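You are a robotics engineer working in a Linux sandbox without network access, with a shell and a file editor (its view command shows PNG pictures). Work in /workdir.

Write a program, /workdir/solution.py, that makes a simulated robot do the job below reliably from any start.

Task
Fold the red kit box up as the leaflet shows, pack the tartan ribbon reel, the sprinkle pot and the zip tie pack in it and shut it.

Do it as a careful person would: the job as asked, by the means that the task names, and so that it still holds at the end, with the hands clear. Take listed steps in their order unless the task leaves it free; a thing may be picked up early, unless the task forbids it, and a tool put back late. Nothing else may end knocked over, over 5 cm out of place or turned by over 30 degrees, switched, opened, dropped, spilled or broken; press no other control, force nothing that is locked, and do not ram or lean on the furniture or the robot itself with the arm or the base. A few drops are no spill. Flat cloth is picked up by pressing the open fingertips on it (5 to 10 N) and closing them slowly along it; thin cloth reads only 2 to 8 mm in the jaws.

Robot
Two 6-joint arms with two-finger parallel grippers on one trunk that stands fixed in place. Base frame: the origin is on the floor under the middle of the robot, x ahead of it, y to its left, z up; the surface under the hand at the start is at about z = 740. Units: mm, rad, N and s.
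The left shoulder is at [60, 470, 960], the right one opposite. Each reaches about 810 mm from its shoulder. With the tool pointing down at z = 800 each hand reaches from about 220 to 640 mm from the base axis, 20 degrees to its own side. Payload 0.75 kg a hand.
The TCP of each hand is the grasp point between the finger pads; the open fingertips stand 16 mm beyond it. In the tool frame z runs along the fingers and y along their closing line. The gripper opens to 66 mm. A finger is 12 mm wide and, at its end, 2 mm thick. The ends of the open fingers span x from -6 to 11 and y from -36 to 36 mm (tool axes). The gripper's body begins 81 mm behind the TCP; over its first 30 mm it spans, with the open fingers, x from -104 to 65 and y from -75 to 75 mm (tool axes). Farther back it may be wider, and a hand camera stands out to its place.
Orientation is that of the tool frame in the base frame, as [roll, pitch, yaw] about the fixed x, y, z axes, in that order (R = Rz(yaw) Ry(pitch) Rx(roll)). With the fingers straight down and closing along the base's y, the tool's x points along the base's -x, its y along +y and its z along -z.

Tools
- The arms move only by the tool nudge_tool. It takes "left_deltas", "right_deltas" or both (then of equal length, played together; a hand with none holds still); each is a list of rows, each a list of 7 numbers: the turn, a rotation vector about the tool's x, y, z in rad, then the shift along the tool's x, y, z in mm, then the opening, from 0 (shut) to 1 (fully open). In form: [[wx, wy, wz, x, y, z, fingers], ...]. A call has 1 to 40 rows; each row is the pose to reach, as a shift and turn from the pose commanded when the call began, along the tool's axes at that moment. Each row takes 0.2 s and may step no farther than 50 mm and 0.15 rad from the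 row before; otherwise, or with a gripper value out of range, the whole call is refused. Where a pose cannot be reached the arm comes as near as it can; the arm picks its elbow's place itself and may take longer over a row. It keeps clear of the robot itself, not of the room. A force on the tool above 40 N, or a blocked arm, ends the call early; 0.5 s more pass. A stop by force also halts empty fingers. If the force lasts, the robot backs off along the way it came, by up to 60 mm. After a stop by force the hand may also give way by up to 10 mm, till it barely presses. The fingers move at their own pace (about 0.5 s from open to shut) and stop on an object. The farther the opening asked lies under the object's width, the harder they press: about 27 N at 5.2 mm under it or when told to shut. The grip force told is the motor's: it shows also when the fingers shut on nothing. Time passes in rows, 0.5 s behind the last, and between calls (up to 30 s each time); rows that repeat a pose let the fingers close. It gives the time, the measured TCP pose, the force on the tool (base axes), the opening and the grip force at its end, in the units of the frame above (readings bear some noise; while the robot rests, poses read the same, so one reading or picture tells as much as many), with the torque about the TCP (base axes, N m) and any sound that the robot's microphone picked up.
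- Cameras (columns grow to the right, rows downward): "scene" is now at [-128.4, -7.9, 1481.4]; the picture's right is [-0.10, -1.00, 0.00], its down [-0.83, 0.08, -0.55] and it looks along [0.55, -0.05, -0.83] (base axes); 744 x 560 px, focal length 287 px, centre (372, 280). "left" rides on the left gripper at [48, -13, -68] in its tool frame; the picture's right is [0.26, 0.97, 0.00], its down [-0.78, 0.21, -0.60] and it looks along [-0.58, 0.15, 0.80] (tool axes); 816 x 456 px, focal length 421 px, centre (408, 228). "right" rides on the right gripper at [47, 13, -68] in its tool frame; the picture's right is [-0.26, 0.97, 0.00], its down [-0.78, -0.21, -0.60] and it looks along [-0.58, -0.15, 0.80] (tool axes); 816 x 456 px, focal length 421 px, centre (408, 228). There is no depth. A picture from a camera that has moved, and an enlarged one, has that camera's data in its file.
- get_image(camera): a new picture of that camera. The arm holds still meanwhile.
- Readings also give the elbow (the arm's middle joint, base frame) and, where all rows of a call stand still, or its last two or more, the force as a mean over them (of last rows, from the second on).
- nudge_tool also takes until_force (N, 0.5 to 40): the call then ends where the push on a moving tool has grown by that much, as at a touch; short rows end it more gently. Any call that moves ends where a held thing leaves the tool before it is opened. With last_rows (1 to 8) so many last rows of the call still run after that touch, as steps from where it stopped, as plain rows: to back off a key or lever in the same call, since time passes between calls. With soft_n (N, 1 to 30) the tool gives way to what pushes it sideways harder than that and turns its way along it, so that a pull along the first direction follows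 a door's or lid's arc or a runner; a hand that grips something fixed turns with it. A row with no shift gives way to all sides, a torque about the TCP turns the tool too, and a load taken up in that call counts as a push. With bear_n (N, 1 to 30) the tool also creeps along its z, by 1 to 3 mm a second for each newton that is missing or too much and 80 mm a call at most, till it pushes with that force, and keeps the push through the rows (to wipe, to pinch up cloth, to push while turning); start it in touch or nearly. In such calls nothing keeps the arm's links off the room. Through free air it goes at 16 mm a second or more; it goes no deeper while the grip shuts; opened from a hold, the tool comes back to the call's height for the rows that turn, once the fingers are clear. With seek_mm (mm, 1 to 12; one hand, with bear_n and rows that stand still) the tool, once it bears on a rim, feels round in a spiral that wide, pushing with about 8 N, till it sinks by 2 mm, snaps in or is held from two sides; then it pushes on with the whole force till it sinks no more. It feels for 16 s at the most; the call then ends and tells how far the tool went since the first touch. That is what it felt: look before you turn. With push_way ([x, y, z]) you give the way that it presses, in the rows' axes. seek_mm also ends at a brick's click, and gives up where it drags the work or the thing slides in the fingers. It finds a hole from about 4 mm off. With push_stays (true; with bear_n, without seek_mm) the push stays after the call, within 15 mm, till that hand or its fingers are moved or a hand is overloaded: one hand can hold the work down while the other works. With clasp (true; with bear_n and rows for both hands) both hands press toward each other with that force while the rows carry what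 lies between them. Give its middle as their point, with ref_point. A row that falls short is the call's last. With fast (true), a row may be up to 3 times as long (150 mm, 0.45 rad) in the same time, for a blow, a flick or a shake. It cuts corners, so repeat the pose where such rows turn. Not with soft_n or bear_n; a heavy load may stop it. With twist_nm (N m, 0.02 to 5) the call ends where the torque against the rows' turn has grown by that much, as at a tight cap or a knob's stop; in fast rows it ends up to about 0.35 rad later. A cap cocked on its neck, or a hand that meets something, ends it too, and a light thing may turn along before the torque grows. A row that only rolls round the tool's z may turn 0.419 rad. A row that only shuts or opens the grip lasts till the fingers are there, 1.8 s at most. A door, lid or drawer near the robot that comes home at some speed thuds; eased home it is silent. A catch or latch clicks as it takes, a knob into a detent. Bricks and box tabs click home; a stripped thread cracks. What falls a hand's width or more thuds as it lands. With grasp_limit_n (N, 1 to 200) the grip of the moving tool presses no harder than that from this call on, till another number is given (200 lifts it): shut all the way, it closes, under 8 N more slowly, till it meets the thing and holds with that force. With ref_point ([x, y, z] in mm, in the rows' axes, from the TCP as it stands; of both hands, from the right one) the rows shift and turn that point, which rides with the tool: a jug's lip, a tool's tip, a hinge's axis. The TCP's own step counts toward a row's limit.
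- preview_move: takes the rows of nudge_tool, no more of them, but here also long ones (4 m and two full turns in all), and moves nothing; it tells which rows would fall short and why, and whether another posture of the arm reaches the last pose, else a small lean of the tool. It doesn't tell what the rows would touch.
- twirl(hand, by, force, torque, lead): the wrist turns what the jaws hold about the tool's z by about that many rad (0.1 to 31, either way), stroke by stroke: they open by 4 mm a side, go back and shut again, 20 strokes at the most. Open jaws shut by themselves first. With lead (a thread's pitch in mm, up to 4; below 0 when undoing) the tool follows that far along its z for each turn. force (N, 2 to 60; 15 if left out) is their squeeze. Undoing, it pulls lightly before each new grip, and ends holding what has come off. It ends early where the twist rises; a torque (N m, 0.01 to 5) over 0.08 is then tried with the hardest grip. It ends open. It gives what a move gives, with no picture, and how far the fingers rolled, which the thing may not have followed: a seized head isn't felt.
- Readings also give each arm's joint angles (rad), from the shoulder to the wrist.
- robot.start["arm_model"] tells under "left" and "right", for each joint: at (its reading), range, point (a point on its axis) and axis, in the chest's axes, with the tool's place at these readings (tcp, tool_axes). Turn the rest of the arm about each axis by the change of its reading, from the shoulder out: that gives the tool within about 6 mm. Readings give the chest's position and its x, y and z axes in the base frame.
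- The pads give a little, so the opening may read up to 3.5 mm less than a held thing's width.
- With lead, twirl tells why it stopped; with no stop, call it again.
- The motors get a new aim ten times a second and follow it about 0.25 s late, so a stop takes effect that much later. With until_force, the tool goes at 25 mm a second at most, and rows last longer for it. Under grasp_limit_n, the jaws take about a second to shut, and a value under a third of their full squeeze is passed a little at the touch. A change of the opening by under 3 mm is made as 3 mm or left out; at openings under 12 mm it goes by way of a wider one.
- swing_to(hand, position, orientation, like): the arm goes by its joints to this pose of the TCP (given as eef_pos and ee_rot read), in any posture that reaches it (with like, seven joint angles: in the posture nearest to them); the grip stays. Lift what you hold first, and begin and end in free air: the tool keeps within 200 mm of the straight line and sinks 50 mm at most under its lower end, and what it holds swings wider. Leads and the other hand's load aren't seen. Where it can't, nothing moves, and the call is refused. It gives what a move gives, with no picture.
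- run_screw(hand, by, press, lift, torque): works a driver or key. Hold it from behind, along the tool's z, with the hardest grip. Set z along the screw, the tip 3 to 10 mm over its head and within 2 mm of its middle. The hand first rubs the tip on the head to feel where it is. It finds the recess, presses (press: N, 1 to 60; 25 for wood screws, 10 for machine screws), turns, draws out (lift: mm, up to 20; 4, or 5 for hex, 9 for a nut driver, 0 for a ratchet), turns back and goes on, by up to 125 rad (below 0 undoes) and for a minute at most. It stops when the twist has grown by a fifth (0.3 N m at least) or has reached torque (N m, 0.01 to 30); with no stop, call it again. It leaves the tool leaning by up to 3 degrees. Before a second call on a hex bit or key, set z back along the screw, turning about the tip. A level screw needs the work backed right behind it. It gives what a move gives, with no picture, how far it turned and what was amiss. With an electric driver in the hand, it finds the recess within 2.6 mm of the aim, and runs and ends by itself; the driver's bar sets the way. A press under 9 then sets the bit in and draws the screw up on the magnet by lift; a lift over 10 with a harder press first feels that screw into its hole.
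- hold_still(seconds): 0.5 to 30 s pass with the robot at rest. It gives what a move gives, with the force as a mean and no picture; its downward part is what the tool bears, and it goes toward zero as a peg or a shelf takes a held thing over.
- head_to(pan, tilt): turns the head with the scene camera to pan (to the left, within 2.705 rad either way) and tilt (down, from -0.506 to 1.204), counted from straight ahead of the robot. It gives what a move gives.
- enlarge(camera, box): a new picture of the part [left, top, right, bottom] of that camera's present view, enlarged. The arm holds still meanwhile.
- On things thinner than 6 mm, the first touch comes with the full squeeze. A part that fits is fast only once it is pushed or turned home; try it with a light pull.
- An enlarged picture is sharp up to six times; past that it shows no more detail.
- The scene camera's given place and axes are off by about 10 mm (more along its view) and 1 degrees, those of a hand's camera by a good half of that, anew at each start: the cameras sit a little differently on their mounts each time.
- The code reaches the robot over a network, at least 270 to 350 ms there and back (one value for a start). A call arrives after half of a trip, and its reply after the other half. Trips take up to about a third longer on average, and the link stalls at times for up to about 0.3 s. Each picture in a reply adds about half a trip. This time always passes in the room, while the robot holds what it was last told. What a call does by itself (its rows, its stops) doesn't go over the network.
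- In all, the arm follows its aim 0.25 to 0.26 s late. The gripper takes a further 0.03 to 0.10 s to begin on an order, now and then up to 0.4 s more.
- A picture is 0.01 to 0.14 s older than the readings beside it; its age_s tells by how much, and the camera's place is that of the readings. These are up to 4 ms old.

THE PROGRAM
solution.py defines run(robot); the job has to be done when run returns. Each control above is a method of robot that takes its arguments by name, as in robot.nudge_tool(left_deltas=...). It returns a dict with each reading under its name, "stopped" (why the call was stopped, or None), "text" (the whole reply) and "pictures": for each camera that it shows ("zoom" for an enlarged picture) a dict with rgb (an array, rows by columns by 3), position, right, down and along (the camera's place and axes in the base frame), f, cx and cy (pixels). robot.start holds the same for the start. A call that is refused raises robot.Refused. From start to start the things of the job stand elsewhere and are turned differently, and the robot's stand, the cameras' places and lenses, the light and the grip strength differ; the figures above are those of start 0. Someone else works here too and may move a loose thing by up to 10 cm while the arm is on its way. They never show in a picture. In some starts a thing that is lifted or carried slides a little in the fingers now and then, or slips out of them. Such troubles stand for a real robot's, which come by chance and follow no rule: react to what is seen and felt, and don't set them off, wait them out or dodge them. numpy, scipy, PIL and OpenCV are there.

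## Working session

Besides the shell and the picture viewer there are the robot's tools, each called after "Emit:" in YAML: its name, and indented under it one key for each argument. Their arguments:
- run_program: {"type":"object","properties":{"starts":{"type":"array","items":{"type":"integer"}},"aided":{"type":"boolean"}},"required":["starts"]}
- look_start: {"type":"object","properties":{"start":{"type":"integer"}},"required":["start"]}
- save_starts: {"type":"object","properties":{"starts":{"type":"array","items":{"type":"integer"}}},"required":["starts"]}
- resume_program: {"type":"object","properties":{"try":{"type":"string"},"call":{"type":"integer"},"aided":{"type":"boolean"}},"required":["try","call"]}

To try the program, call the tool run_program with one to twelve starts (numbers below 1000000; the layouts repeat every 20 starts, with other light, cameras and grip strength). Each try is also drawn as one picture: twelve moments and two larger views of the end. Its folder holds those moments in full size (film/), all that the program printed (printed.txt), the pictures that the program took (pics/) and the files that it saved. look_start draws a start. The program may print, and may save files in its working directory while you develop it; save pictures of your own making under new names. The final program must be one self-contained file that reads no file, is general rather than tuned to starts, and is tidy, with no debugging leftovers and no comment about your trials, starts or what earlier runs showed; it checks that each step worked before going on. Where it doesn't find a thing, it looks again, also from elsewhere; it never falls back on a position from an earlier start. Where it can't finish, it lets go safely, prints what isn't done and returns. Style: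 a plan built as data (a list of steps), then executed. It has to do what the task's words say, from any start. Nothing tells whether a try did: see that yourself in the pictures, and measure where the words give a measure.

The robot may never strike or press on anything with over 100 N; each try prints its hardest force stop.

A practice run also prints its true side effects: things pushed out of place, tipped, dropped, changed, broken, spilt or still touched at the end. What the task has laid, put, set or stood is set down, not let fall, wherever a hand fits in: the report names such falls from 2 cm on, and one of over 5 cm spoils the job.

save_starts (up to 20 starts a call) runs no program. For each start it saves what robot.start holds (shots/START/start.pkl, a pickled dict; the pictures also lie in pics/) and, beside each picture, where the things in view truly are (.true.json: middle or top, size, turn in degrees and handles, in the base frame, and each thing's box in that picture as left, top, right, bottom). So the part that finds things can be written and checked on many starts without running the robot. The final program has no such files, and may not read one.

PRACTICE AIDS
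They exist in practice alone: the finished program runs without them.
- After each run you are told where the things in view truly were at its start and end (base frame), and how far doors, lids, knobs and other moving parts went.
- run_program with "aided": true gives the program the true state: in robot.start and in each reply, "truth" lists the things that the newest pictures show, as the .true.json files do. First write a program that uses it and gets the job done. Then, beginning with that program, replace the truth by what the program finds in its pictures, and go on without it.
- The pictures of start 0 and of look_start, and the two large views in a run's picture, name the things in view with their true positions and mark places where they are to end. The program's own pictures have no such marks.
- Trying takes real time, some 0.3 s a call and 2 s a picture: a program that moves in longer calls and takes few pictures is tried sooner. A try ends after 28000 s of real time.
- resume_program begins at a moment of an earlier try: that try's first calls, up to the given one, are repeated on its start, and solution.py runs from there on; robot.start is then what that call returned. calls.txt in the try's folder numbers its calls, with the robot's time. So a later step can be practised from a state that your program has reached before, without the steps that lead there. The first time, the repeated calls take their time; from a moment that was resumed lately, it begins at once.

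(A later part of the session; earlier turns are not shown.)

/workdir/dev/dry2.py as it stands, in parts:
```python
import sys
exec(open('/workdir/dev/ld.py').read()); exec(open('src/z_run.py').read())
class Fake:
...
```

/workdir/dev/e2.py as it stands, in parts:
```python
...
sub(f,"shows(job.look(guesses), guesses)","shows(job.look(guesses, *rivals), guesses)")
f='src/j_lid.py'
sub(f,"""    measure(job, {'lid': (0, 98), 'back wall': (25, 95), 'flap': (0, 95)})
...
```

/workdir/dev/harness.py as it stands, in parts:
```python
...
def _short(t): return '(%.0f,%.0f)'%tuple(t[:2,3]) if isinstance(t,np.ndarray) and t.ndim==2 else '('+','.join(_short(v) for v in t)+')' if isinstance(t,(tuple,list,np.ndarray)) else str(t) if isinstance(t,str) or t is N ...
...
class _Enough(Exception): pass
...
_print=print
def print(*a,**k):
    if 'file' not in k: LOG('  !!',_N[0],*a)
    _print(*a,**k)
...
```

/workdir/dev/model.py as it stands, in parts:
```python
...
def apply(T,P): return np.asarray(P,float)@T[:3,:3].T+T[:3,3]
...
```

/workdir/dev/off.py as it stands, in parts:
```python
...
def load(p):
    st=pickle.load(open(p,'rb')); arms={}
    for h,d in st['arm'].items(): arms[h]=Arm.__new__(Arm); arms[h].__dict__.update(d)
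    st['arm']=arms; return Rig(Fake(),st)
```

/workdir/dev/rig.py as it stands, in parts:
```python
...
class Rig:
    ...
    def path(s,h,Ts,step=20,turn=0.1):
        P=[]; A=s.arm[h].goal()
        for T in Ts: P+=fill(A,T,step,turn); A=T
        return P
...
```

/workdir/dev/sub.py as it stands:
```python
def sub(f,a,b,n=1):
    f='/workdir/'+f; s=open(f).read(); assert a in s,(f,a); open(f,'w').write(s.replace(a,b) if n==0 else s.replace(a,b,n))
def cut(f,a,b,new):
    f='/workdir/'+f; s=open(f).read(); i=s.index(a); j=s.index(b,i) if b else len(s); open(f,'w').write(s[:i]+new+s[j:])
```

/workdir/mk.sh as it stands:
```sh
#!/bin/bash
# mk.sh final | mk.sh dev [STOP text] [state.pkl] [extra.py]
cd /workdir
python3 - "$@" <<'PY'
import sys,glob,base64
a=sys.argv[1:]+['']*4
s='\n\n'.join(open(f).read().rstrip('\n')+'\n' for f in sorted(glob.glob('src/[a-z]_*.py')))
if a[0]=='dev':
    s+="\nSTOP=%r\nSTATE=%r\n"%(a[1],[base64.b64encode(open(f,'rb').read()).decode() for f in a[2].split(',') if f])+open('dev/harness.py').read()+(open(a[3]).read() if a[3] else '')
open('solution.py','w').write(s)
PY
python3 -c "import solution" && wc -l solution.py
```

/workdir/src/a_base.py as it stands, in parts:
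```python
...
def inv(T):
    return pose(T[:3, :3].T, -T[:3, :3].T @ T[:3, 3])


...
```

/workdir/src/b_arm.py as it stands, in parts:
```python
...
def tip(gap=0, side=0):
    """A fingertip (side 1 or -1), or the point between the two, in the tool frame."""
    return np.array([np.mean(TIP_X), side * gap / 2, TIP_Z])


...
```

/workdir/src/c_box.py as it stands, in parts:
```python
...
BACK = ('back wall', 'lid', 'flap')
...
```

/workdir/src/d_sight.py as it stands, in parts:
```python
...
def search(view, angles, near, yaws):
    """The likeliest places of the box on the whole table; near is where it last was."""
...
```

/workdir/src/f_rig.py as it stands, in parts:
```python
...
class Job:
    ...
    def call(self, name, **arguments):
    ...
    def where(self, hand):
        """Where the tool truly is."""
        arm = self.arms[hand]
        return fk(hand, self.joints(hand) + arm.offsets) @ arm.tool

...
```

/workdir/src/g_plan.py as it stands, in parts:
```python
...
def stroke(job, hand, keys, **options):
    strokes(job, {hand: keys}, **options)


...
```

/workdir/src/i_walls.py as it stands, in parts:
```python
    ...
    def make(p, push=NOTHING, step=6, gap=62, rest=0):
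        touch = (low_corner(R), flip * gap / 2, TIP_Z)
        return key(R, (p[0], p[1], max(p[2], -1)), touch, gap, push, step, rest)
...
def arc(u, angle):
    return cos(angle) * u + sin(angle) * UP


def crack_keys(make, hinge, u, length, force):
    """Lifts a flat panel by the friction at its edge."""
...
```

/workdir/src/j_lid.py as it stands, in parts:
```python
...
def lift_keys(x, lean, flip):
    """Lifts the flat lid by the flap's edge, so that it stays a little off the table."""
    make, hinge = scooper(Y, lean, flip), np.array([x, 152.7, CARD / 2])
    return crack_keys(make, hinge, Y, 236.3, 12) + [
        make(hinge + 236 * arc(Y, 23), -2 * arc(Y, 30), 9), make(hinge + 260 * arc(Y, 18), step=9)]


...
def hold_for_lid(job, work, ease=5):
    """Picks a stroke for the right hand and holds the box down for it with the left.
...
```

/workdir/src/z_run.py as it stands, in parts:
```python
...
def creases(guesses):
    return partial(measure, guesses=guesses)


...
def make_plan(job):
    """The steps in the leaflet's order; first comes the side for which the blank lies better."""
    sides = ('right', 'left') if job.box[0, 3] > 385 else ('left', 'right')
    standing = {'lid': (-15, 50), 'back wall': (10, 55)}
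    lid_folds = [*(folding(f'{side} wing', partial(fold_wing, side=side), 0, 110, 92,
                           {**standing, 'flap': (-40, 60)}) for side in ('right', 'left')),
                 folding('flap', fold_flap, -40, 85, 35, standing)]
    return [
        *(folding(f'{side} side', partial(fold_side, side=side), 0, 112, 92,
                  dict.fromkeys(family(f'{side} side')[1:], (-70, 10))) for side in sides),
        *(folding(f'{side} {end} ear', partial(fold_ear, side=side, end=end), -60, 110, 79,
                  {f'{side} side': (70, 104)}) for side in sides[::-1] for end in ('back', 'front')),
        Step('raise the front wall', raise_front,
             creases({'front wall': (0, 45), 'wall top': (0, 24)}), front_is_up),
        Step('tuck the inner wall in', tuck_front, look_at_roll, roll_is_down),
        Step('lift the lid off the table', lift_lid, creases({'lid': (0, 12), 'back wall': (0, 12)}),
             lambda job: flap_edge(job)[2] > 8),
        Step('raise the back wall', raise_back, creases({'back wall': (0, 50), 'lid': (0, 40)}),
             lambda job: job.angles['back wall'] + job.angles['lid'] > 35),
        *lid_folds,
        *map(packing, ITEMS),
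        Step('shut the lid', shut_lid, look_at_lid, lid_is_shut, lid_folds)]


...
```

```bash
cd /workdir && awk '/^LIFT/{on=1} /^RAISE THE BACK/{on=0} on' runs/107_start137/detail.txt | sed -E 's/ (wt|iw|[lr][fb]e)[?=][-0-9/]+//g; s/ \| l.*//; s/l0 at[^|]*\| //' | cut -c1-150 | head -50; for s in 130 131 132 133 134 135 136 137 138 139; do echo -n "$s: "; awk '/^LIFT/{on=1} /^RAISE THE BACK/{on=0} on' runs/107_start$s/log.txt | grep -o -E " l[=?][-0-9]+/[-0-9]+" | tr '\n' ' '; echo; done; sed -n 1,62p src/i_walls.py
```

```text
LIFT THE LID OFF THE TABLE try 0 call 269 t 724
  slide 269 359 -91 180.9 -> 380 -78 180.9 ['r(0,30)']
270 nudg t728 | r6 at 17 64 29 short -1 -0 0 push 0 0 0 F 1 2 -7 gap 60 grip 0.1
271 nudg t733
272 nudg t736
273 nudg t742 | r27 at -4 30 55 short -1 -1 0 push 0 0 0 F 6 8 2 gap 0 grip 25.8
  look 274 359 -91 180.9 err 3.2 2.3 0.7
275 nudg t744 | r2 at -3 30 23 short -2 -0 -0 push 0 0 0 F -0 -2 4 gap 0 grip 26.0
276 nudg t746 | r6 at -3 32 3 short -2 -2 1 push 0 0 -11 F -1 0 18 gap 0 grip 26.2
277 nudg t747 | r3 at -20 20 2 short -6 -2 1 push 0 0 -11 F 11 10 17 gap 0 grip 25.5
  look 278 376 -79 180.0 err 3.0 2.7 0.7
279 nudg t749 | r1 at -7 29 2 short -7 -2 1 push 0 0 -11 F 12 9 18 gap 0 grip 25.7
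  look 280 379 -77 180.0 err 3.2 2.6 0.7
281 nudg t752 | r6 at -2 32 30 short -1 -1 -1 push 0 0 0 F -2 -2 -5 gap 0 grip 26.0
  plan 281 r 0.0 0 l 1.1 (0,-40) cpu 1.7
282 nudg t758 | r29 at 42 303 205 short -1 -1 -0 push 0 0 0 F -8 -4 0 gap 0 grip 26.0
283 nudg t763
  look 284 379 -78 180.1 err 3.0 2.3 0.8
285 nudg t765
286 nudg t767
  look 287 379 -78 180.1 err 3.0 2.2 0.9
288 nudg t770
289 nudg t779
290 nudg t780
  look 291 379 -78 180.1 err 3.1 2.0 0.7 bw=-2/0 l=3/2
LIFT THE LID OFF THE TABLE try 1 call 291 t 780
  plan 291 r 0.0 0 l 1.1 (0,-40) cpu 0.1
292 nudg t784
293 nudg t785
294 nudg t787
  look 295 379 -78 180.1 err 3.1 2.0 0.8
296 nudg t789
297 nudg t798
298 nudg t800
  look 299 379 -78 180.3 err 3.6 2.2 0.7 bw=-2/0 l=3/2
LIFT THE LID OFF THE TABLE try 2 call 299 t 800
  plan 299 r 0.0 0 l 1.1 (0,-40) cpu 0.1
300 nudg t803
301 nudg t804
302 nudg t806
  look 303 378 -78 180.3 err 3.0 2.0 0.7
304 nudg t808
305 nudg t817
306 nudg t819
  look 307 378 -78 180.3 err 3.1 1.9 0.7 bw=-2/0 l=3/2
LIFT THE LID OFF THE TABLE try 3 call 307 t 819
  plan 307 r 0.0 0 l 1.1 (0,-40) cpu 0.1
308 nudg t822
309 nudg t823
310 nudg t825
130:  l=3/2  l=4/2 
131:  l=3/2  l=4/2  l=4/2 
132:  l=4/2  l=4/3 
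133:  l=4/2  l=4/3 
134:  l=3/2 
135:  l=3/2  l=3/2 
136:  l=4/2  l=4/3 
137:  l=3/2  l=3/2  l=3/2  l=4/2  l=4/3 
138:  l=4/2  l=4/2  l=4/2 
139:  l=4/3 
# ---------------------------------------------------------------------------- sides and ears
# A flat panel offers nothing to grip. One finger's inner face is pressed against its edge
# and lifts it by friction; the crease keeps enough of that bend for the tip to get under.

OVERBEND = {'side': (164, 168), 'ear': (147, 156), 'wing': (166, 172), 'flap': (105, 125)}


def overbend(job, name):
    """How far to bend a crease so that it springs back to its angle; farther with each try."""
    first, most = OVERBEND[name.split()[-1]]
    return min(first + 5 * job.attempt, most)


def scooper(u, lean, flip, tilt=4.5):
    """Makes keys for the finger whose inner face pushes an edge that points along u."""
    R = frame(-u * tan(tilt) - cross(UP, u) * tan(lean) - UP, flip * u)

    def make(p, push=NOTHING, step=6, gap=62, rest=0):
        touch = (low_corner(R), flip * gap / 2, TIP_Z)
        return key(R, (p[0], p[1], max(p[2], -1)), touch, gap, push, step, rest)
    return make


def arc(u, angle):
    return cos(angle) * u + sin(angle) * UP


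def crack_keys(make, hinge, u, length, force):
    """Lifts a flat panel by the friction at its edge."""
    edge = hinge + length * u - 2.5 * UP
    keys = [make(edge + 7 * u + 32 * UP), make(edge + 7 * u, -3 * UP, 5, rest=1),
            make(edge, -force / 2 * u - 3 * UP, 2), make(edge, -force * u - 2 * UP, 2)]
    for a, step in ((75 / length, 0.5), (300 / length, 2.3),
                    *product((7, 13, 19, 25, 32), [length / 22])):
        out, normal = arc(u, a), arc(u, a + 90)
        push = min(1, a / 13) * 230 / length * normal - force * (1 - a / 120) * out
        keys.append(make(hinge + length * out - 2.3 * normal, push, step))
    return keys


def behind(F, edge, u, depth, tilt=4.5):
    """Where a fingertip bears a panel (pose F, lying along u when flat), and its way to push."""
    out, normal = F[:3, :3] @ u, F[:3, 2]
    if out @ u < sin(tilt + 1):
        return apply(F, edge) - depth * out, normal
    return apply(F, edge) - depth * arc(u, 89 - tilt), arc(u, 184.5 - tilt)


def side_strokes(side, y, later, lean, flip, now=0, top=164, force=18):
    """The strokes that crack a side's crease, leave its edge, bend it over, press, come back.

    On the side next to the robot the hand leans over with the card as it presses.
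    """
    u, name = SIGN[side] * X, f'{side} side'
    make, edge = scooper(u, SIGN[side] * lean, flip), 146.6 * u + later * Y

    def at(a):
        return behind(place(name, {name: a}), edge, u, 11)

    def pushing(a, push, tilt=0):
        point, way = at(a)
        tilted = scooper(u, SIGN[side] * lean, flip, 4.5 + tilt * (side == 'right'))
```

```bash
cd /workdir && cat > /tmp/e1.py <<'E'
import sys; sys.path.insert(0,'dev')
from sub import *
sub('src/j_lid.py','''    return crack_keys(make, hinge, Y, 236.3, 12) + [
        make(hinge + 236 * arc(Y, 23), -2 * arc(Y, 30), 9), make(hinge + 260 * arc(Y, 18), step=9)]
''','''    farther = [make(hinge + 236 * arc(Y, angle), -push * arc(Y, angle), 10, rest=rest)
               for angle, push, rest in ((38, 6, 0), (44, 4, 5), (33, 3, 0), (23, 2, 0))]
    return [*crack_keys(make, hinge, Y, 236.3, 12), *farther,
            make(hinge + 260 * arc(Y, 18), step=9)]
''')
sub('src/z_run.py',"creases({'lid': (0, 12), 'back wall': (0, 12)}),","creases({'lid': (0, 18), 'back wall': (0, 12)}),")
E
python3 /tmp/e1.py; grep -h "^LIFT.*try 0" runs/107_start13[17]/log.txt; ./mk.sh dev "fold the right wing" runs/107_start137/state_269.pkl,runs/107_start131/state_$(grep -h "^LIFT.*try 0" runs/107_start131/log.txt | awk '{print $10}').pkl
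```

```text
LIFT THE LID OFF THE TABLE try 0 call 244 t 652
LIFT THE LID OFF THE TABLE try 0 call 269 t 724
2472 solution.py
```

Emit:
resume_program:
  try: "107_start137"
  call: 269
  aided: true

```text
start 137: the program ran to its end; ended at 823 s after 32 calls; force stops 0; side effects: kit box is still touched; kit box roll is still touched; picture: runs/113_start137/film.png
truly, at the start (base frame, mm): red kit box middle [292.0, -130.0, 741.0], turned 151.0 degrees; tartan ribbon reel middle [514.0, 183.0, 756.0], turned 89.0 degrees; red kit box inside top [291.0, -131.0, 743.0], turned 151.0 degrees; sprinkle pot middle [429.0, 185.0, 757.0], turned 89.0 degrees; zip tie pack middle [344.0, 186.0, 754.0], turned 89.0 degrees; trims tray middle [424.0, 185.0, 746.0], turned 89.0 degrees; towel middle [430.0, 383.0, 761.0], its own corners [[564.0, 397.0, 742.0], [491.0, 445.0, 741.0], [295.0, 319.0, 763.0], [421.0, 398.0, 783.0]], 21% lying open; red kit box left side middle [399.0, -190.0, 741.0], turned to -0.0 degrees (shut 90.0, open 0.0); red kit box front wall middle [355.0, -19.0, 741.0], turned to -0.0 degrees (shut 90.0, open 0.0); red kit box back wall middle [230.0, -241.0, 741.0], turned to -0.0 degrees (shut 90.0, open 0.0); red kit box wall top middle [369.0, 6.0, 741.0], turned to -0.0 degrees (shut 90.0, open 0.0); red kit box left front ear middle [461.0, -79.0, 741.0], turned to -0.0 degrees (shut 90.0, open 0.0); red kit box right side middle [186.0, -70.0, 741.0], turned to 0.0 degrees (shut 90.0, open 0.0); red kit box left back ear middle [336.0, -300.0, 741.0], turned to 0.0 degrees (shut 90.0, open 0.0); red kit box inner wall middle [383.0, 31.0, 741.0], turned to -0.0 degrees (shut 90.0, open 0.0); red kit box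 right front ear middle [248.0, 41.0, 741.0], turned to 0.0 degrees (shut 90.0, open 0.0)
truly, at the end (base frame, mm): red kit box middle [373.0, -82.0, 741.0], turned 180.0 degrees; tartan ribbon reel middle [514.0, 183.0, 756.0], turned 89.0 degrees; red kit box inside top [373.0, -84.0, 743.0], turned 180.0 degrees; sprinkle pot middle [429.0, 185.0, 757.0], turned 89.0 degrees; zip tie pack middle [344.0, 186.0, 754.0], turned 89.0 degrees; red kit box inner wall middle [374.0, 12.0, 768.0], turned to 90.9 degrees (shut 90.0, open 0.0); red kit box front wall middle [374.0, 20.0, 767.0], turned to 89.4 degrees (shut 90.0, open 0.0); red kit box wall top middle [374.0, 16.0, 793.0], turned to 88.3 degrees (shut 90.0, open 0.0); red kit box left front ear middle [441.0, 16.0, 767.0], turned to 89.6 degrees (shut 90.0, open 0.0); red kit box left side middle [469.0, -83.0, 767.0], turned to 90.8 degrees (shut 90.0, open 0.0); red kit box right side middle [277.0, -81.0, 767.0], turned to 90.3 degrees (shut 90.0, open 0.0); red kit box lid flap middle [371.0, -405.0, 875.0], turned to 1.3 degrees (shut 90.0, open 0.0); red kit box left back ear middle [440.0, -183.0, 767.0], turned to 85.6 degrees (shut 90.0, open 0.0); red kit box right back ear middle [305.0, -182.0, 767.0], turned to 86.7 degrees (shut 90.0, open 0.0); red kit box back wall middle [372.0, -209.0, 744.0], turned to 4.9 degrees (shut 90.0, open 0.0); red kit box lid middle [371.0, -312.0, 804.0], turned to 32.2 degrees (shut 90.0, open 0.0)
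truly, parts that move: red kit box left side turns from 90 (shut) to 0 (open) degrees: -0 at the start, -0 to 162.2 on the way, 90.8 at the end; red kit box front wall turns from 90 (shut) to 0 (open) degrees: -0 at the start, -0 to 90.5 on the way, 89.4 at the end; red kit box back wall turns from 90 (shut) to 0 (open) degrees: -0 at the start, -0 to 4.9 on the way, 4.9 at the end; red kit box wall top turns from 90 (shut) to 0 (open) degrees: -0 at the start, -0.1 to 95.6 on the way, 88.3 at the end; red kit box left front ear turns from 90 (shut) to 0 (open) degrees: -0 at the start, -77.9 to 97.5 on the way, 89.6 at the end; red kit box right side turns from 90 (shut) to 0 (open) degrees: 0 at the start, 0 to 159.9 on the way, 90.3 at the end; red kit box left back ear turns from 90 (shut) to 0 (open) degrees: 0 at the start, -77.8 to 136 on the way, 85.6 at the end; red kit box inner wall turns from 90 (shut) to 0 (open) degrees: -0 at the start, -1.4 to 104.1 on the way, 90.9 at the end
```

```bash
cd /workdir && cat runs/113_start137/detail.txt | sed -E 's/ (wt|iw|[lr][fb]e)[?=][-0-9/]+//g; s/l0 at[^|]*\| //' | cut -c1-150 | tail -n +14
```

```text
281 nudg t758 | r29 at 40 302 204 short -2 -1 0 push 0 0 0 F -8 -3 -0 gap 0 grip 25.6
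282 nudg t763 | l17 at -1 -34 56 short 0 -1 -2 push 0 0 0 F 9 -13 0 gap 60 grip 0.2
  look 283 376 -80 180.0 err 3.4 2.3 0.7
284 nudg t765 | l2 at 1 -36 23 short -2 -0 0 push 0 0 0 F -1 2 4 gap 60 grip 0.2
285 nudg t767 | l8 at 1 -35 3 short -2 -0 1 push 0 0 -19 F -1 -1 22 gap 60 grip 0.2
  look 286 377 -80 180.0 err 3.3 2.3 0.8
287 nudg t770 | r8 at 1 366 34 short -1 -0 -0 push 0 0 0 F -3 -1 4 gap 62 grip 0.2
288 nudg t779 | l40 at 1 -36 3 short -2 -0 1 push 0 0 -19 F -6 3 22 gap 60 grip 0.1 | r40 at 2 299 161 short -2 70 -77 push 0 0 0 F 2 4 -4 gap 62 grip
289 nudg t784 | l20 at 1 -36 3 short -2 -0 1 push 0 0 -19 F -5 6 23 gap 60 grip 0.1 | r20 at 2 369 84 short -2 0 1 push 0 0 0 F -2 -1 5 gap 62 grip 0.
  look 290 377 -80 180.1 err 3.7 2.5 0.7 bw=-2/0 l=9/7
RAISE THE BACK WALL try 0 call 290 t 784
  plan 290 r 0.3 None l 2.8 (0,-40) cpu 0.2
291 nudg t787 | l7 at -0 -35 31 short -0 -1 -2 push 0 0 0 F -0 -0 -6 gap 60 grip 0.1
292 nudg t789 | l6 at -1 -36 57 short 1 0 -2 push 0 0 0 F -8 12 -4 gap 60 grip 0.1
  look 293 377 -80 180.1 err 3.6 2.2 0.6
294 nudg t791 | l2 at -3 -37 23 short 2 2 1 push 0 0 0 F -2 2 4 gap 60 grip 0.1
295 nudg t794 | l8 at -2 -37 4 short 1 2 1 push 0 0 -19 F -7 11 24 gap 60 grip 0.1
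  look 296 377 -80 180.1 err 3.6 2.2 0.6
297 nudg t797 | r10 at 32 384 68 short -2 -0 0 push 0 0 0 F -1 -0 3 gap 62 grip 0.1
298 nudg t806 | r40 at 30 215 218 short -0 80 23 push 0 0 0 F -0 -0 -8 gap 62 grip 0.8
299 nudg t815 | r40 at 29 -18 236 short 1 313 6 push 0 0 0 F 7 7 -3 gap 62 grip 0.0
300 nudg t822 | r30 at 32 295 242 short -2 -0 -0 push 0 0 0 F -1 -0 -6 gap 62 grip 0.2
  look 301 377 -80 180.1 err 3.6 4.9 0.6 bw=1/5 l=36/41
STOP 301
END 301 t 822 cpu 6
```

```bash
cd /workdir && for s in 130 131 132 133 134 135 136 137 138 139; do echo -n "$s: "; awk '/^RAISE THE BACK/{on=1} /^PACK/{on=0} on' runs/107_start$s/log.txt | grep -E "bw[=?]" | grep -o -E " (bw|l)[=?][-0-9]+/[-0-9]+" | tr '\n' ' ' | sed 's/  / /g'; echo; done
```

```text
130:  bw=32/35 l=15/28 bw=32/35 l=9/4 bw=30/35 l=10/4 bw=27/33 l=13/10 
131:  bw=30/34 l=18/33 bw=32/33 l=12/4 bw=30/33 l=10/4 bw=25/33 l=14/11 
132:  bw=32/36 l=16/29 bw=33/35 l=9/7 bw=32/34 l=6/3 bw=28/30 l=9/7 
133:  bw=29/33 l=19/34 bw=31/33 l=14/6 bw=29/33 l=11/8 bw=25/28 l=15/14 
134:  bw=31/34 l=17/30 bw=32/34 l=10/6 bw=30/34 l=6/3 bw=27/32 l=8/6 
135:  bw=29/34 l=19/14 bw=32/34 l=10/4 bw=31/34 l=6/3 bw=27/28 l=10/8 
136:  bw=31/34 l=18/34 bw=32/34 l=14/7 bw=30/34 l=12/4 bw=27/30 l=14/14 
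137:  bw=29/33 l=19/37 bw=31/33 l=14/8 bw=29/33 l=15/8 bw=27/29 l=17/15 
138:  bw=26/30 l=18/34 bw=27/30 l=9/3 bw=27/30 l=8/6 bw=24/26 l=12/10 
139:  bw=31/36 l=18/30 bw=32/33 l=5/-1 bw=32/33 l=0/-2 bw=29/30 l=4/2 
```

```bash
cd /workdir && grep -h "^RAISE THE BACK" runs/107_start134/log.txt; cat > dev/x_raise.py <<'E'
def work_on_lid(job, work, ease=5):
    keys=hold_for_lid(job, work, ease)[0].keys
    stroke(job,'right',keys[1:4]); out=[]
    for k in keys[4:14]:
        stroke(job,'right',[k]); job.call('get_image',camera='scene'); A=_TR['A']
        out.append('%s:%.0f,%.0f,%.0f'%(_short(apply(inv(job.box)@job.where('right'),tip(62,1))[1:]),A['back wall'],A['lid'],A['flap']))
    _print(' '.join(out)); raise _Enough()
E
./mk.sh dev "" runs/113_start137/state_290.pkl,runs/107_start134/state_$(grep -h "^RAISE THE BACK" runs/107_start134/log.txt | awk '{print $8}').pkl dev/x_raise.py; sed -n '289,291p' runs/113_start137/calls.txt; wc -l runs/113_start137/calls.txt
```

```text
RAISE THE BACK WALL try 0 call 271 t 727
2479 solution.py
289 783.9 s nudge_tool
290 784.3 s enlarge
291 787.2 s nudge_tool
301 runs/113_start137/calls.txt
```

Emit:
resume_program:
  try: "113_start137"
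  call: 290
  aided: true

```text
start 137: the program ran to its end; ended at 826 s after 29 calls; force stops 0; side effects: kit box is still touched; kit box roll is still touched; picture: runs/114_start137/film.png
truly, at the start (base frame, mm): red kit box middle [292.0, -130.0, 741.0], turned 151.0 degrees; tartan ribbon reel middle [514.0, 183.0, 756.0], turned 89.0 degrees; red kit box inside top [291.0, -131.0, 743.0], turned 151.0 degrees; sprinkle pot middle [429.0, 185.0, 757.0], turned 89.0 degrees; zip tie pack middle [344.0, 186.0, 754.0], turned 89.0 degrees; trims tray middle [424.0, 185.0, 746.0], turned 89.0 degrees; towel middle [430.0, 383.0, 761.0], its own corners [[564.0, 397.0, 742.0], [491.0, 445.0, 741.0], [295.0, 319.0, 763.0], [421.0, 398.0, 783.0]], 21% lying open; red kit box left side middle [399.0, -190.0, 741.0], turned to -0.0 degrees (shut 90.0, open 0.0); red kit box front wall middle [355.0, -19.0, 741.0], turned to -0.0 degrees (shut 90.0, open 0.0); red kit box back wall middle [230.0, -241.0, 741.0], turned to -0.0 degrees (shut 90.0, open 0.0); red kit box wall top middle [369.0, 6.0, 741.0], turned to -0.0 degrees (shut 90.0, open 0.0); red kit box left front ear middle [461.0, -79.0, 741.0], turned to -0.0 degrees (shut 90.0, open 0.0); red kit box right side middle [186.0, -70.0, 741.0], turned to 0.0 degrees (shut 90.0, open 0.0); red kit box left back ear middle [336.0, -300.0, 741.0], turned to 0.0 degrees (shut 90.0, open 0.0); red kit box inner wall middle [383.0, 31.0, 741.0], turned to -0.0 degrees (shut 90.0, open 0.0); red kit box right front ear middle [248.0, 41.0, 741.0], turned to 0.0 degrees (shut 90.0, open 0.0)
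truly, at the end (base frame, mm): red kit box middle [373.0, -82.0, 741.0], turned 180.0 degrees; tartan ribbon reel middle [514.0, 183.0, 756.0], turned 89.0 degrees; red kit box inside top [373.0, -84.0, 743.0], turned 180.0 degrees; sprinkle pot middle [429.0, 185.0, 757.0], turned 89.0 degrees; zip tie pack middle [344.0, 186.0, 754.0], turned 89.0 degrees; red kit box inner wall middle [374.0, 13.0, 768.0], turned to 90.9 degrees (shut 90.0, open 0.0); red kit box front wall middle [374.0, 20.0, 767.0], turned to 89.4 degrees (shut 90.0, open 0.0); red kit box wall top middle [374.0, 17.0, 793.0], turned to 88.3 degrees (shut 90.0, open 0.0); red kit box left side middle [469.0, -83.0, 767.0], turned to 90.9 degrees (shut 90.0, open 0.0); red kit box right side middle [277.0, -81.0, 767.0], turned to 90.3 degrees (shut 90.0, open 0.0); red kit box right back ear middle [305.0, -181.0, 767.0], turned to 86.7 degrees (shut 90.0, open 0.0); red kit box left back ear middle [440.0, -183.0, 767.0], turned to 85.6 degrees (shut 90.0, open 0.0); red kit box back wall middle [372.0, -209.0, 744.0], turned to 5.3 degrees (shut 90.0, open 0.0); trims tray middle [424.0, 185.0, 746.0], turned 89.0 degrees; red kit box lid middle [372.0, -306.0, 811.0], turned to 36.6 degrees (shut 90.0, open 0.0); leaflet middle [644.0, -154.0, 873.0], turned -75.0 degrees
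truly, parts that move: red kit box left side turns from 90 (shut) to 0 (open) degrees: -0 at the start, -0 to 91.2 on the way, 90.9 at the end; red kit box front wall turns from 90 (shut) to 0 (open) degrees: -0 at the start, -0 to 89.4 on the way, 89.4 at the end; red kit box back wall turns from 90 (shut) to 0 (open) degrees: -0 at the start, -0 to 25.1 on the way, 5.3 at the end; red kit box wall top turns from 90 (shut) to 0 (open) degrees: -0 at the start, -0 to 88.3 on the way, 88.3 at the end; red kit box left front ear turns from 90 (shut) to 0 (open) degrees: -0 at the start, -0 to -0 on the way, -0 at the end; red kit box right side turns from 90 (shut) to 0 (open) degrees: 0 at the start, 0 to 90.3 on the way, 90.3 at the end; red kit box left back ear turns from 90 (shut) to 0 (open) degrees: 0 at the start, 0 to 86.1 on the way, 85.6 at the end; red kit box inner wall turns from 90 (shut) to 0 (open) degrees: -0 at the start, -0 to 90.9 on the way, 90.9 at the end
(288.8,114.8):5,22,1 (263.3,162):9,29,1 (229.8,202.9):15,36,1 (190,236.4):20,43,1 (150.5,257.7):24,52,1 (107.3,271.5):25,62,1 (62.8,277.5):25,74,1 (25.5,277.2):24,84,1 (-9.4,267.8):23,94,1 (-42,253.3):5,37,1
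```

Emit:
resume_program:
  try: "107_start134"
  call: 271
  aided: true

```text
start 134: the program ran to its end; ended at 771 s after 29 calls; force stops 0; side effects: kit box is still touched; kit box lid is still touched; picture: runs/115_start134/film.png
truly, at the start (base frame, mm): red kit box middle [374.0, -83.0, 741.0], turned -180.0 degrees; tartan ribbon reel middle [309.0, 228.0, 756.0], turned -92.0 degrees; red kit box inside top [374.0, -85.0, 743.0], turned -180.0 degrees; sprinkle pot middle [394.0, 225.0, 757.0], turned -92.0 degrees; zip tie pack middle [479.0, 222.0, 754.0], turned -92.0 degrees; trims tray middle [399.0, 225.0, 746.0], turned -92.0 degrees; red kit box right side middle [252.0, -84.0, 741.0], turned to 0.0 degrees (shut 90.0, open 0.0); towel middle [480.0, 433.0, 761.0], its own corners [[614.0, 447.0, 742.0], [541.0, 495.0, 741.0], [345.0, 369.0, 763.0], [471.0, 448.0, 783.0]], 21% lying open; red kit box right back ear middle [253.0, -211.0, 741.0], turned to 0.0 degrees (shut 90.0, open 0.0); red kit box right front ear middle [251.0, 44.0, 741.0], turned to -0.0 degrees (shut 90.0, open 0.0); red kit box inner wall middle [373.0, 101.0, 741.0], turned to 0.0 degrees (shut 90.0, open 0.0); red kit box back wall middle [375.0, -211.0, 741.0], turned to -0.0 degrees (shut 90.0, open 0.0); red kit box front wall middle [373.0, 44.0, 741.0], turned to -0.0 degrees (shut 90.0, open 0.0); red kit box wall top middle [373.0, 73.0, 741.0], turned to -0.0 degrees (shut 90.0, open 0.0); red kit box left side middle [496.0, -83.0, 741.0], turned to 0.0 degrees (shut 90.0, open 0.0); red kit box left front ear middle [495.0, 45.0, 741.0], turned to -0.0 degrees (shut 90.0, open 0.0)
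truly, at the end (base frame, mm): red kit box middle [383.0, -88.0, 742.0], turned -179.0 degrees; tartan ribbon reel middle [309.0, 228.0, 756.0], turned -92.0 degrees; red kit box inside top [383.0, -90.0, 743.0], turned -179.0 degrees; sprinkle pot middle [394.0, 225.0, 757.0], turned -92.0 degrees; zip tie pack middle [479.0, 222.0, 754.0], turned -92.0 degrees; red kit box lid flap middle [383.0, -94.0, 981.0], turned to 1.5 degrees (shut 90.0, open 0.0); red kit box inner wall middle [381.0, 6.0, 767.0], turned to 89.2 degrees (shut 90.0, open 0.0); red kit box front wall middle [381.0, 13.0, 767.0], turned to 89.4 degrees (shut 90.0, open 0.0); red kit box wall top middle [381.0, 10.0, 793.0], turned to 90.0 degrees (shut 90.0, open 0.0); red kit box right side middle [287.0, -90.0, 767.0], turned to 90.0 degrees (shut 90.0, open 0.0); red kit box left front ear middle [448.0, 11.0, 767.0], turned to 89.6 degrees (shut 90.0, open 0.0); red kit box left side middle [479.0, -87.0, 767.0], turned to 90.8 degrees (shut 90.0, open 0.0); red kit box lid middle [384.0, -150.0, 878.0], turned to 35.3 degrees (shut 90.0, open 0.0); red kit box right back ear middle [317.0, -188.0, 767.0], turned to 89.2 degrees (shut 90.0, open 0.0); red kit box back wall middle [385.0, -193.0, 767.0], turned to 83.0 degrees (shut 90.0, open 0.0); red kit box left lid wing middle [496.0, -146.0, 881.0], turned to 0.0 degrees (shut 90.0, open 0.0)
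truly, parts that move: red kit box right side turns from 90 (shut) to 0 (open) degrees: 0 at the start, 0 to 155.4 on the way, 90 at the end; red kit box right back ear turns from 90 (shut) to 0 (open) degrees: 0 at the start, -56.2 to 139.2 on the way, 89.2 at the end; red kit box right front ear turns from 90 (shut) to 0 (open) degrees: -0 at the start, -55.8 to 129.3 on the way, 89.6 at the end; red kit box inner wall turns from 90 (shut) to 0 (open) degrees: 0 at the start, 0 to 104.8 on the way, 89.2 at the end; red kit box back wall turns from 90 (shut) to 0 (open) degrees: -0 at the start, -0.1 to 83.1 on the way, 83 at the end; red kit box front wall turns from 90 (shut) to 0 (open) degrees: -0 at the start, -0.1 to 89.8 on the way, 89.4 at the end; red kit box wall top turns from 90 (shut) to 0 (open) degrees: -0 at the start, -0.1 to 97 on the way, 90 at the end; red kit box left side turns from 90 (shut) to 0 (open) degrees: 0 at the start, 0 to 162.3 on the way, 90.8 at the end
(293.5,101.1):8,15,1 (270.9,150.1):14,21,2 (236.5,193.7):21,25,2 (195.3,229.6):30,30,2 (156.5,254.4):40,30,2 (112.5,267.7):49,33,2 (65.7,276.3):60,34,2 (26.3,275.9):69,34,2 (-10.7,266.6):78,34,2 (-36.4,257.4):83,35,2
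```

```bash
cd /workdir && cat > /tmp/c.py <<'E'
import glob,pickle,re
for d in sorted(glob.glob('/workdir/runs/*_start*')):
    if int(d.split('/')[-1][:3]) not in (74,77,83,89,102,107): continue
    L=open(d+'/log.txt').read()
    m=re.search(r'RAISE THE BACK WALL try 0 call (\d+)',L); m2=re.search(r'FOLD THE RIGHT WING try 0 call (\d+)',L)
    if not m or not m2: continue
    a=pickle.load(open(d+'/state_%s.pkl'%m[1],'rb')); b=pickle.load(open(d+'/state_%s.pkl'%m2[1],'rb'))
    A,B=a['TA'],b['TA']
    print(d.split('/')[-1][4:].replace('start',''),'%.0f,%.0f'%(A['left back ear'],A['right back ear']),'(%.0f,%.0f)'%(A['left front ear'],A['right front ear']),'->%.0f,%.0f'%(B['back wall'],B['lid']),'x%d'%len(re.findall('RAISE THE BACK',L)),end=' | ')
E
python3 /tmp/c.py; sed -n 62,150p src/i_walls.py
```

```text
41 89,86 (90,90) ->36,28 x1 | 42 86,87 (90,90) ->36,12 x1 | 43 85,86 (90,90) ->36,29 x1 | 44 87,87 (90,90) ->35,13 x1 | 46 85,84 (90,90) ->33,15 x1 | 52 88,86 (90,90) ->36,29 x1 | 67 84,87 (90,90) ->32,39 x1 | 70 84,85 (90,90) ->34,31 x1 | 71 85,86 (90,90) ->33,16 x1 | 73 86,88 (90,90) ->35,13 x1 | 75 85,84 (90,90) ->34,32 x1 | 76 86,86 (90,90) ->33,39 x1 | 77 88,85 (90,90) ->34,33 x1 | 78 83,86 (90,90) ->32,40 x1 | 79 89,85 (90,90) ->35,31 x1 | 80 85,86 (90,90) ->34,33 x1 | 83 85,86 (90,90) ->36,29 x1 | 84 83,86 (90,90) ->34,34 x1 | 85 90,87 (90,90) ->36,11 x1 | 86 85,86 (90,90) ->35,32 x1 | 89 85,87 (90,90) ->34,33 x1 | 92 88,85 (90,90) ->36,29 x1 | 97 84,86 (90,90) ->34,15 x1 | 99 89,86 (90,90) ->36,30 x1 | 101 90,86 (90,90) ->36,29 x1 | 103 86,86 (90,90) ->35,12 x1 | 104 86,85 (90,90) ->35,32 x1 | 106 85,87 (90,90) ->34,14 x1 | 111 85,84 (90,90) ->33,16 x1 | 112 88,84 (90,90) ->35,30 x1 | 119 85,86 (90,90) ->36,30 x1 | 122 85,86 (90,90) ->34,13 x1 | 123 88,86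 (90,90) ->35,29 x1 | 125 85,86 (90,90) ->36,12 x1 | 130 84,86 (90,90) ->35,28 x1 | 131 85,85 (90,90) ->34,33 x1 | 132 88,85 (90,90) ->36,29 x1 | 133 86,87 (90,90) ->33,34 x1 | 134 86,87 (90,90) ->34,30 x1 | 135 84,84 (90,90) ->34,14 x1 | 136 85,86 (90,90) ->34,34 x1 | 137 85,87 (90,90) ->33,37 x1 | 138 88,86 (90,90) ->30,34 x1 | 139 88,85 (90,90) ->36,30 x1 |         tilted = scooper(u, SIGN[side] * lean, flip, 4.5 + tilt * (side == 'right'))
        return tilted(point, push * way, 5, 62 - a / 6)

    crack = crack_keys(make, 96.4 * u + y * Y + CARD / 2 * UP, u, 50.2, force)
    leave = [crack[-1]._replace(push=crack[-1].push / 4), crack[0]._replace(step=8)]
    if now < 25:
        over = [make(edge + 7 * u + 30 * UP), make(edge + 7 * u - UP, -2 * UP, 5, rest=1),
                make(edge - UP, -8 * u - UP, 3)]
    else:
        over = [make(at(now)[0] + 10 * u + z * UP, gap=44) for z in (36, 0)]
    over += [pushing(*stage) for stage in (
        (20, 9), (30, 8), (45, 7), (60, 6), (75, 6), (90, 6), (105, 7), (120, 8), (135, 8, 2),
        (146, 5, 6)) if stage[0] > now]
    press = [pushing(*stage)._replace(rest=2) for stage in (
        (155, 5, 10), (top, 8, 12), (top, 13, 14.5), (top, 18, 17), (top, 23, 19.5))]
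    back = [make(point, step=10, gap=40) for point in
            (at(125)[0], at(100)[0], at(78)[0], 116 * u + later * Y + 66 * UP)]
    return crack, leave, over, press, back


def fold_side(job, side):
    name, ys = f'{side} side', (-80, -40, 0, 40, 80)
    now, top = job.angles[name], overbend(job, name)
    ways = {(hand, tag): side_strokes(side, *tag, now, top)
            for hand, y, on, lean, flip in product(SIGN, ys, (0, 45, 90), (0, 4, 8), (1, -1))
            for tag in [(y, np.clip(y + on * SIGN[hand], -85, 85), lean * SIGN[hand], flip)]}

    def work(B):
        room = Room(job, B, family(name), 2)
        for (hand, tag), (crack, leave, over, press, back) in ways.items():
            alone = room.rate(Choice((tag[2] / 3) ** 2 + abs(tag[1] - tag[0]) / 60, hand,
                                     [press[0], press[-1], *back], tag))
            if alone:
                yield alone._replace(keys=(crack + leave) * int(now <= 3) + over)

    spots = list(product(SIGN[side] * np.array((-45, -15, 15)), (-120, *ys), [21]))
    planner = with_holder(job, work, family(name), SIGN, spots,
                          lambda tag, spot: askew(tag[0] - spot[1]), least=2)
    work, hold = arrange(job, (384 + 14 * SIGN[side], -90), planner, {name: 90})
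    hold_down(job, hold)
    for force in (18, 20, 22, 24) * int(now <= 3):
        crack, leave = side_strokes(side, *work.tag, force=force)[:2]
        reach(job, work.hand, crack)
        stroke(job, work.hand, crack[1:], braced=True)
        borne = job.reading(work.hand, 'grasp_force') > 0.8
        stroke(job, work.hand, leave, braced=True)
        job.look()
        if borne:
            break
    over, press, back = ways[work.hand, work.tag][2:]
    reach(job, work.hand, over)
    stroke(job, work.hand, over[1:], braced=True)
    let_go(job, hold.hand)
    go(job, hold.hand, ASIDE[hold.hand], hold.keys[0].gap)
    for k in press:
        if norm(job.reading(work.hand, 'wrist_force')) > 33:
            job.wait(20)
            continue
        stroke(job, work.hand, [k])
        if k is not press[0] and shortfall(job, work.hand)[2] > -3:
            break
    job.wait(12)
    stroke(job, work.hand, back)
    job.angles.update(zip(family(name), (90, -30, -30)))


def ear_keys(side, end, back, leans, yaws, flip, now, top):
    """Pushes an ear round, low down, while the tool leans back toward a bearing and turns along.

    leans and yaws give the tool's first and last.
    """
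    s, e = SIGN[side], 1 if end == 'back' else -1

    def way(a):
        return np.array([-s * sin(a), e * cos(a), 0])

    def at(a, z, step=7, rest=0):
        yaw = np.interp(a, (10, 120), yaws)
        toward = -tan(np.interp(a, (-40, 80), leans)) * np.array([cos(back), sin(back), 0])
        lag, normal = max(a, 0) - yaw, way(max(a, 0) + 90)
        clear = 0.14 + (0.38 if flip * s * e * lag > 0 else 0.23) * abs(sin(lag))
        R = frame(toward + normal * max(0, clear - toward @ normal) - UP, -flip * way(yaw + 90))
        point = (s * 96.4, e * 98.3, z + 12) + 42 * way(a) - 3 * way(a + 90)
        return key(R, point, tip(58, flip), 58, step=step, rest=rest)

    keys = [at(now - 20, 56), at(now - 20, 5)]
    keys += [at(a, np.interp(a, (50, top), (5, -3))) for a in np.linspace(now, top, 10)]
    return keys + [at(top, -4, rest=20), at(120, -6), at(95, -8), at(66, -8), at(66, 56, 12)]
```

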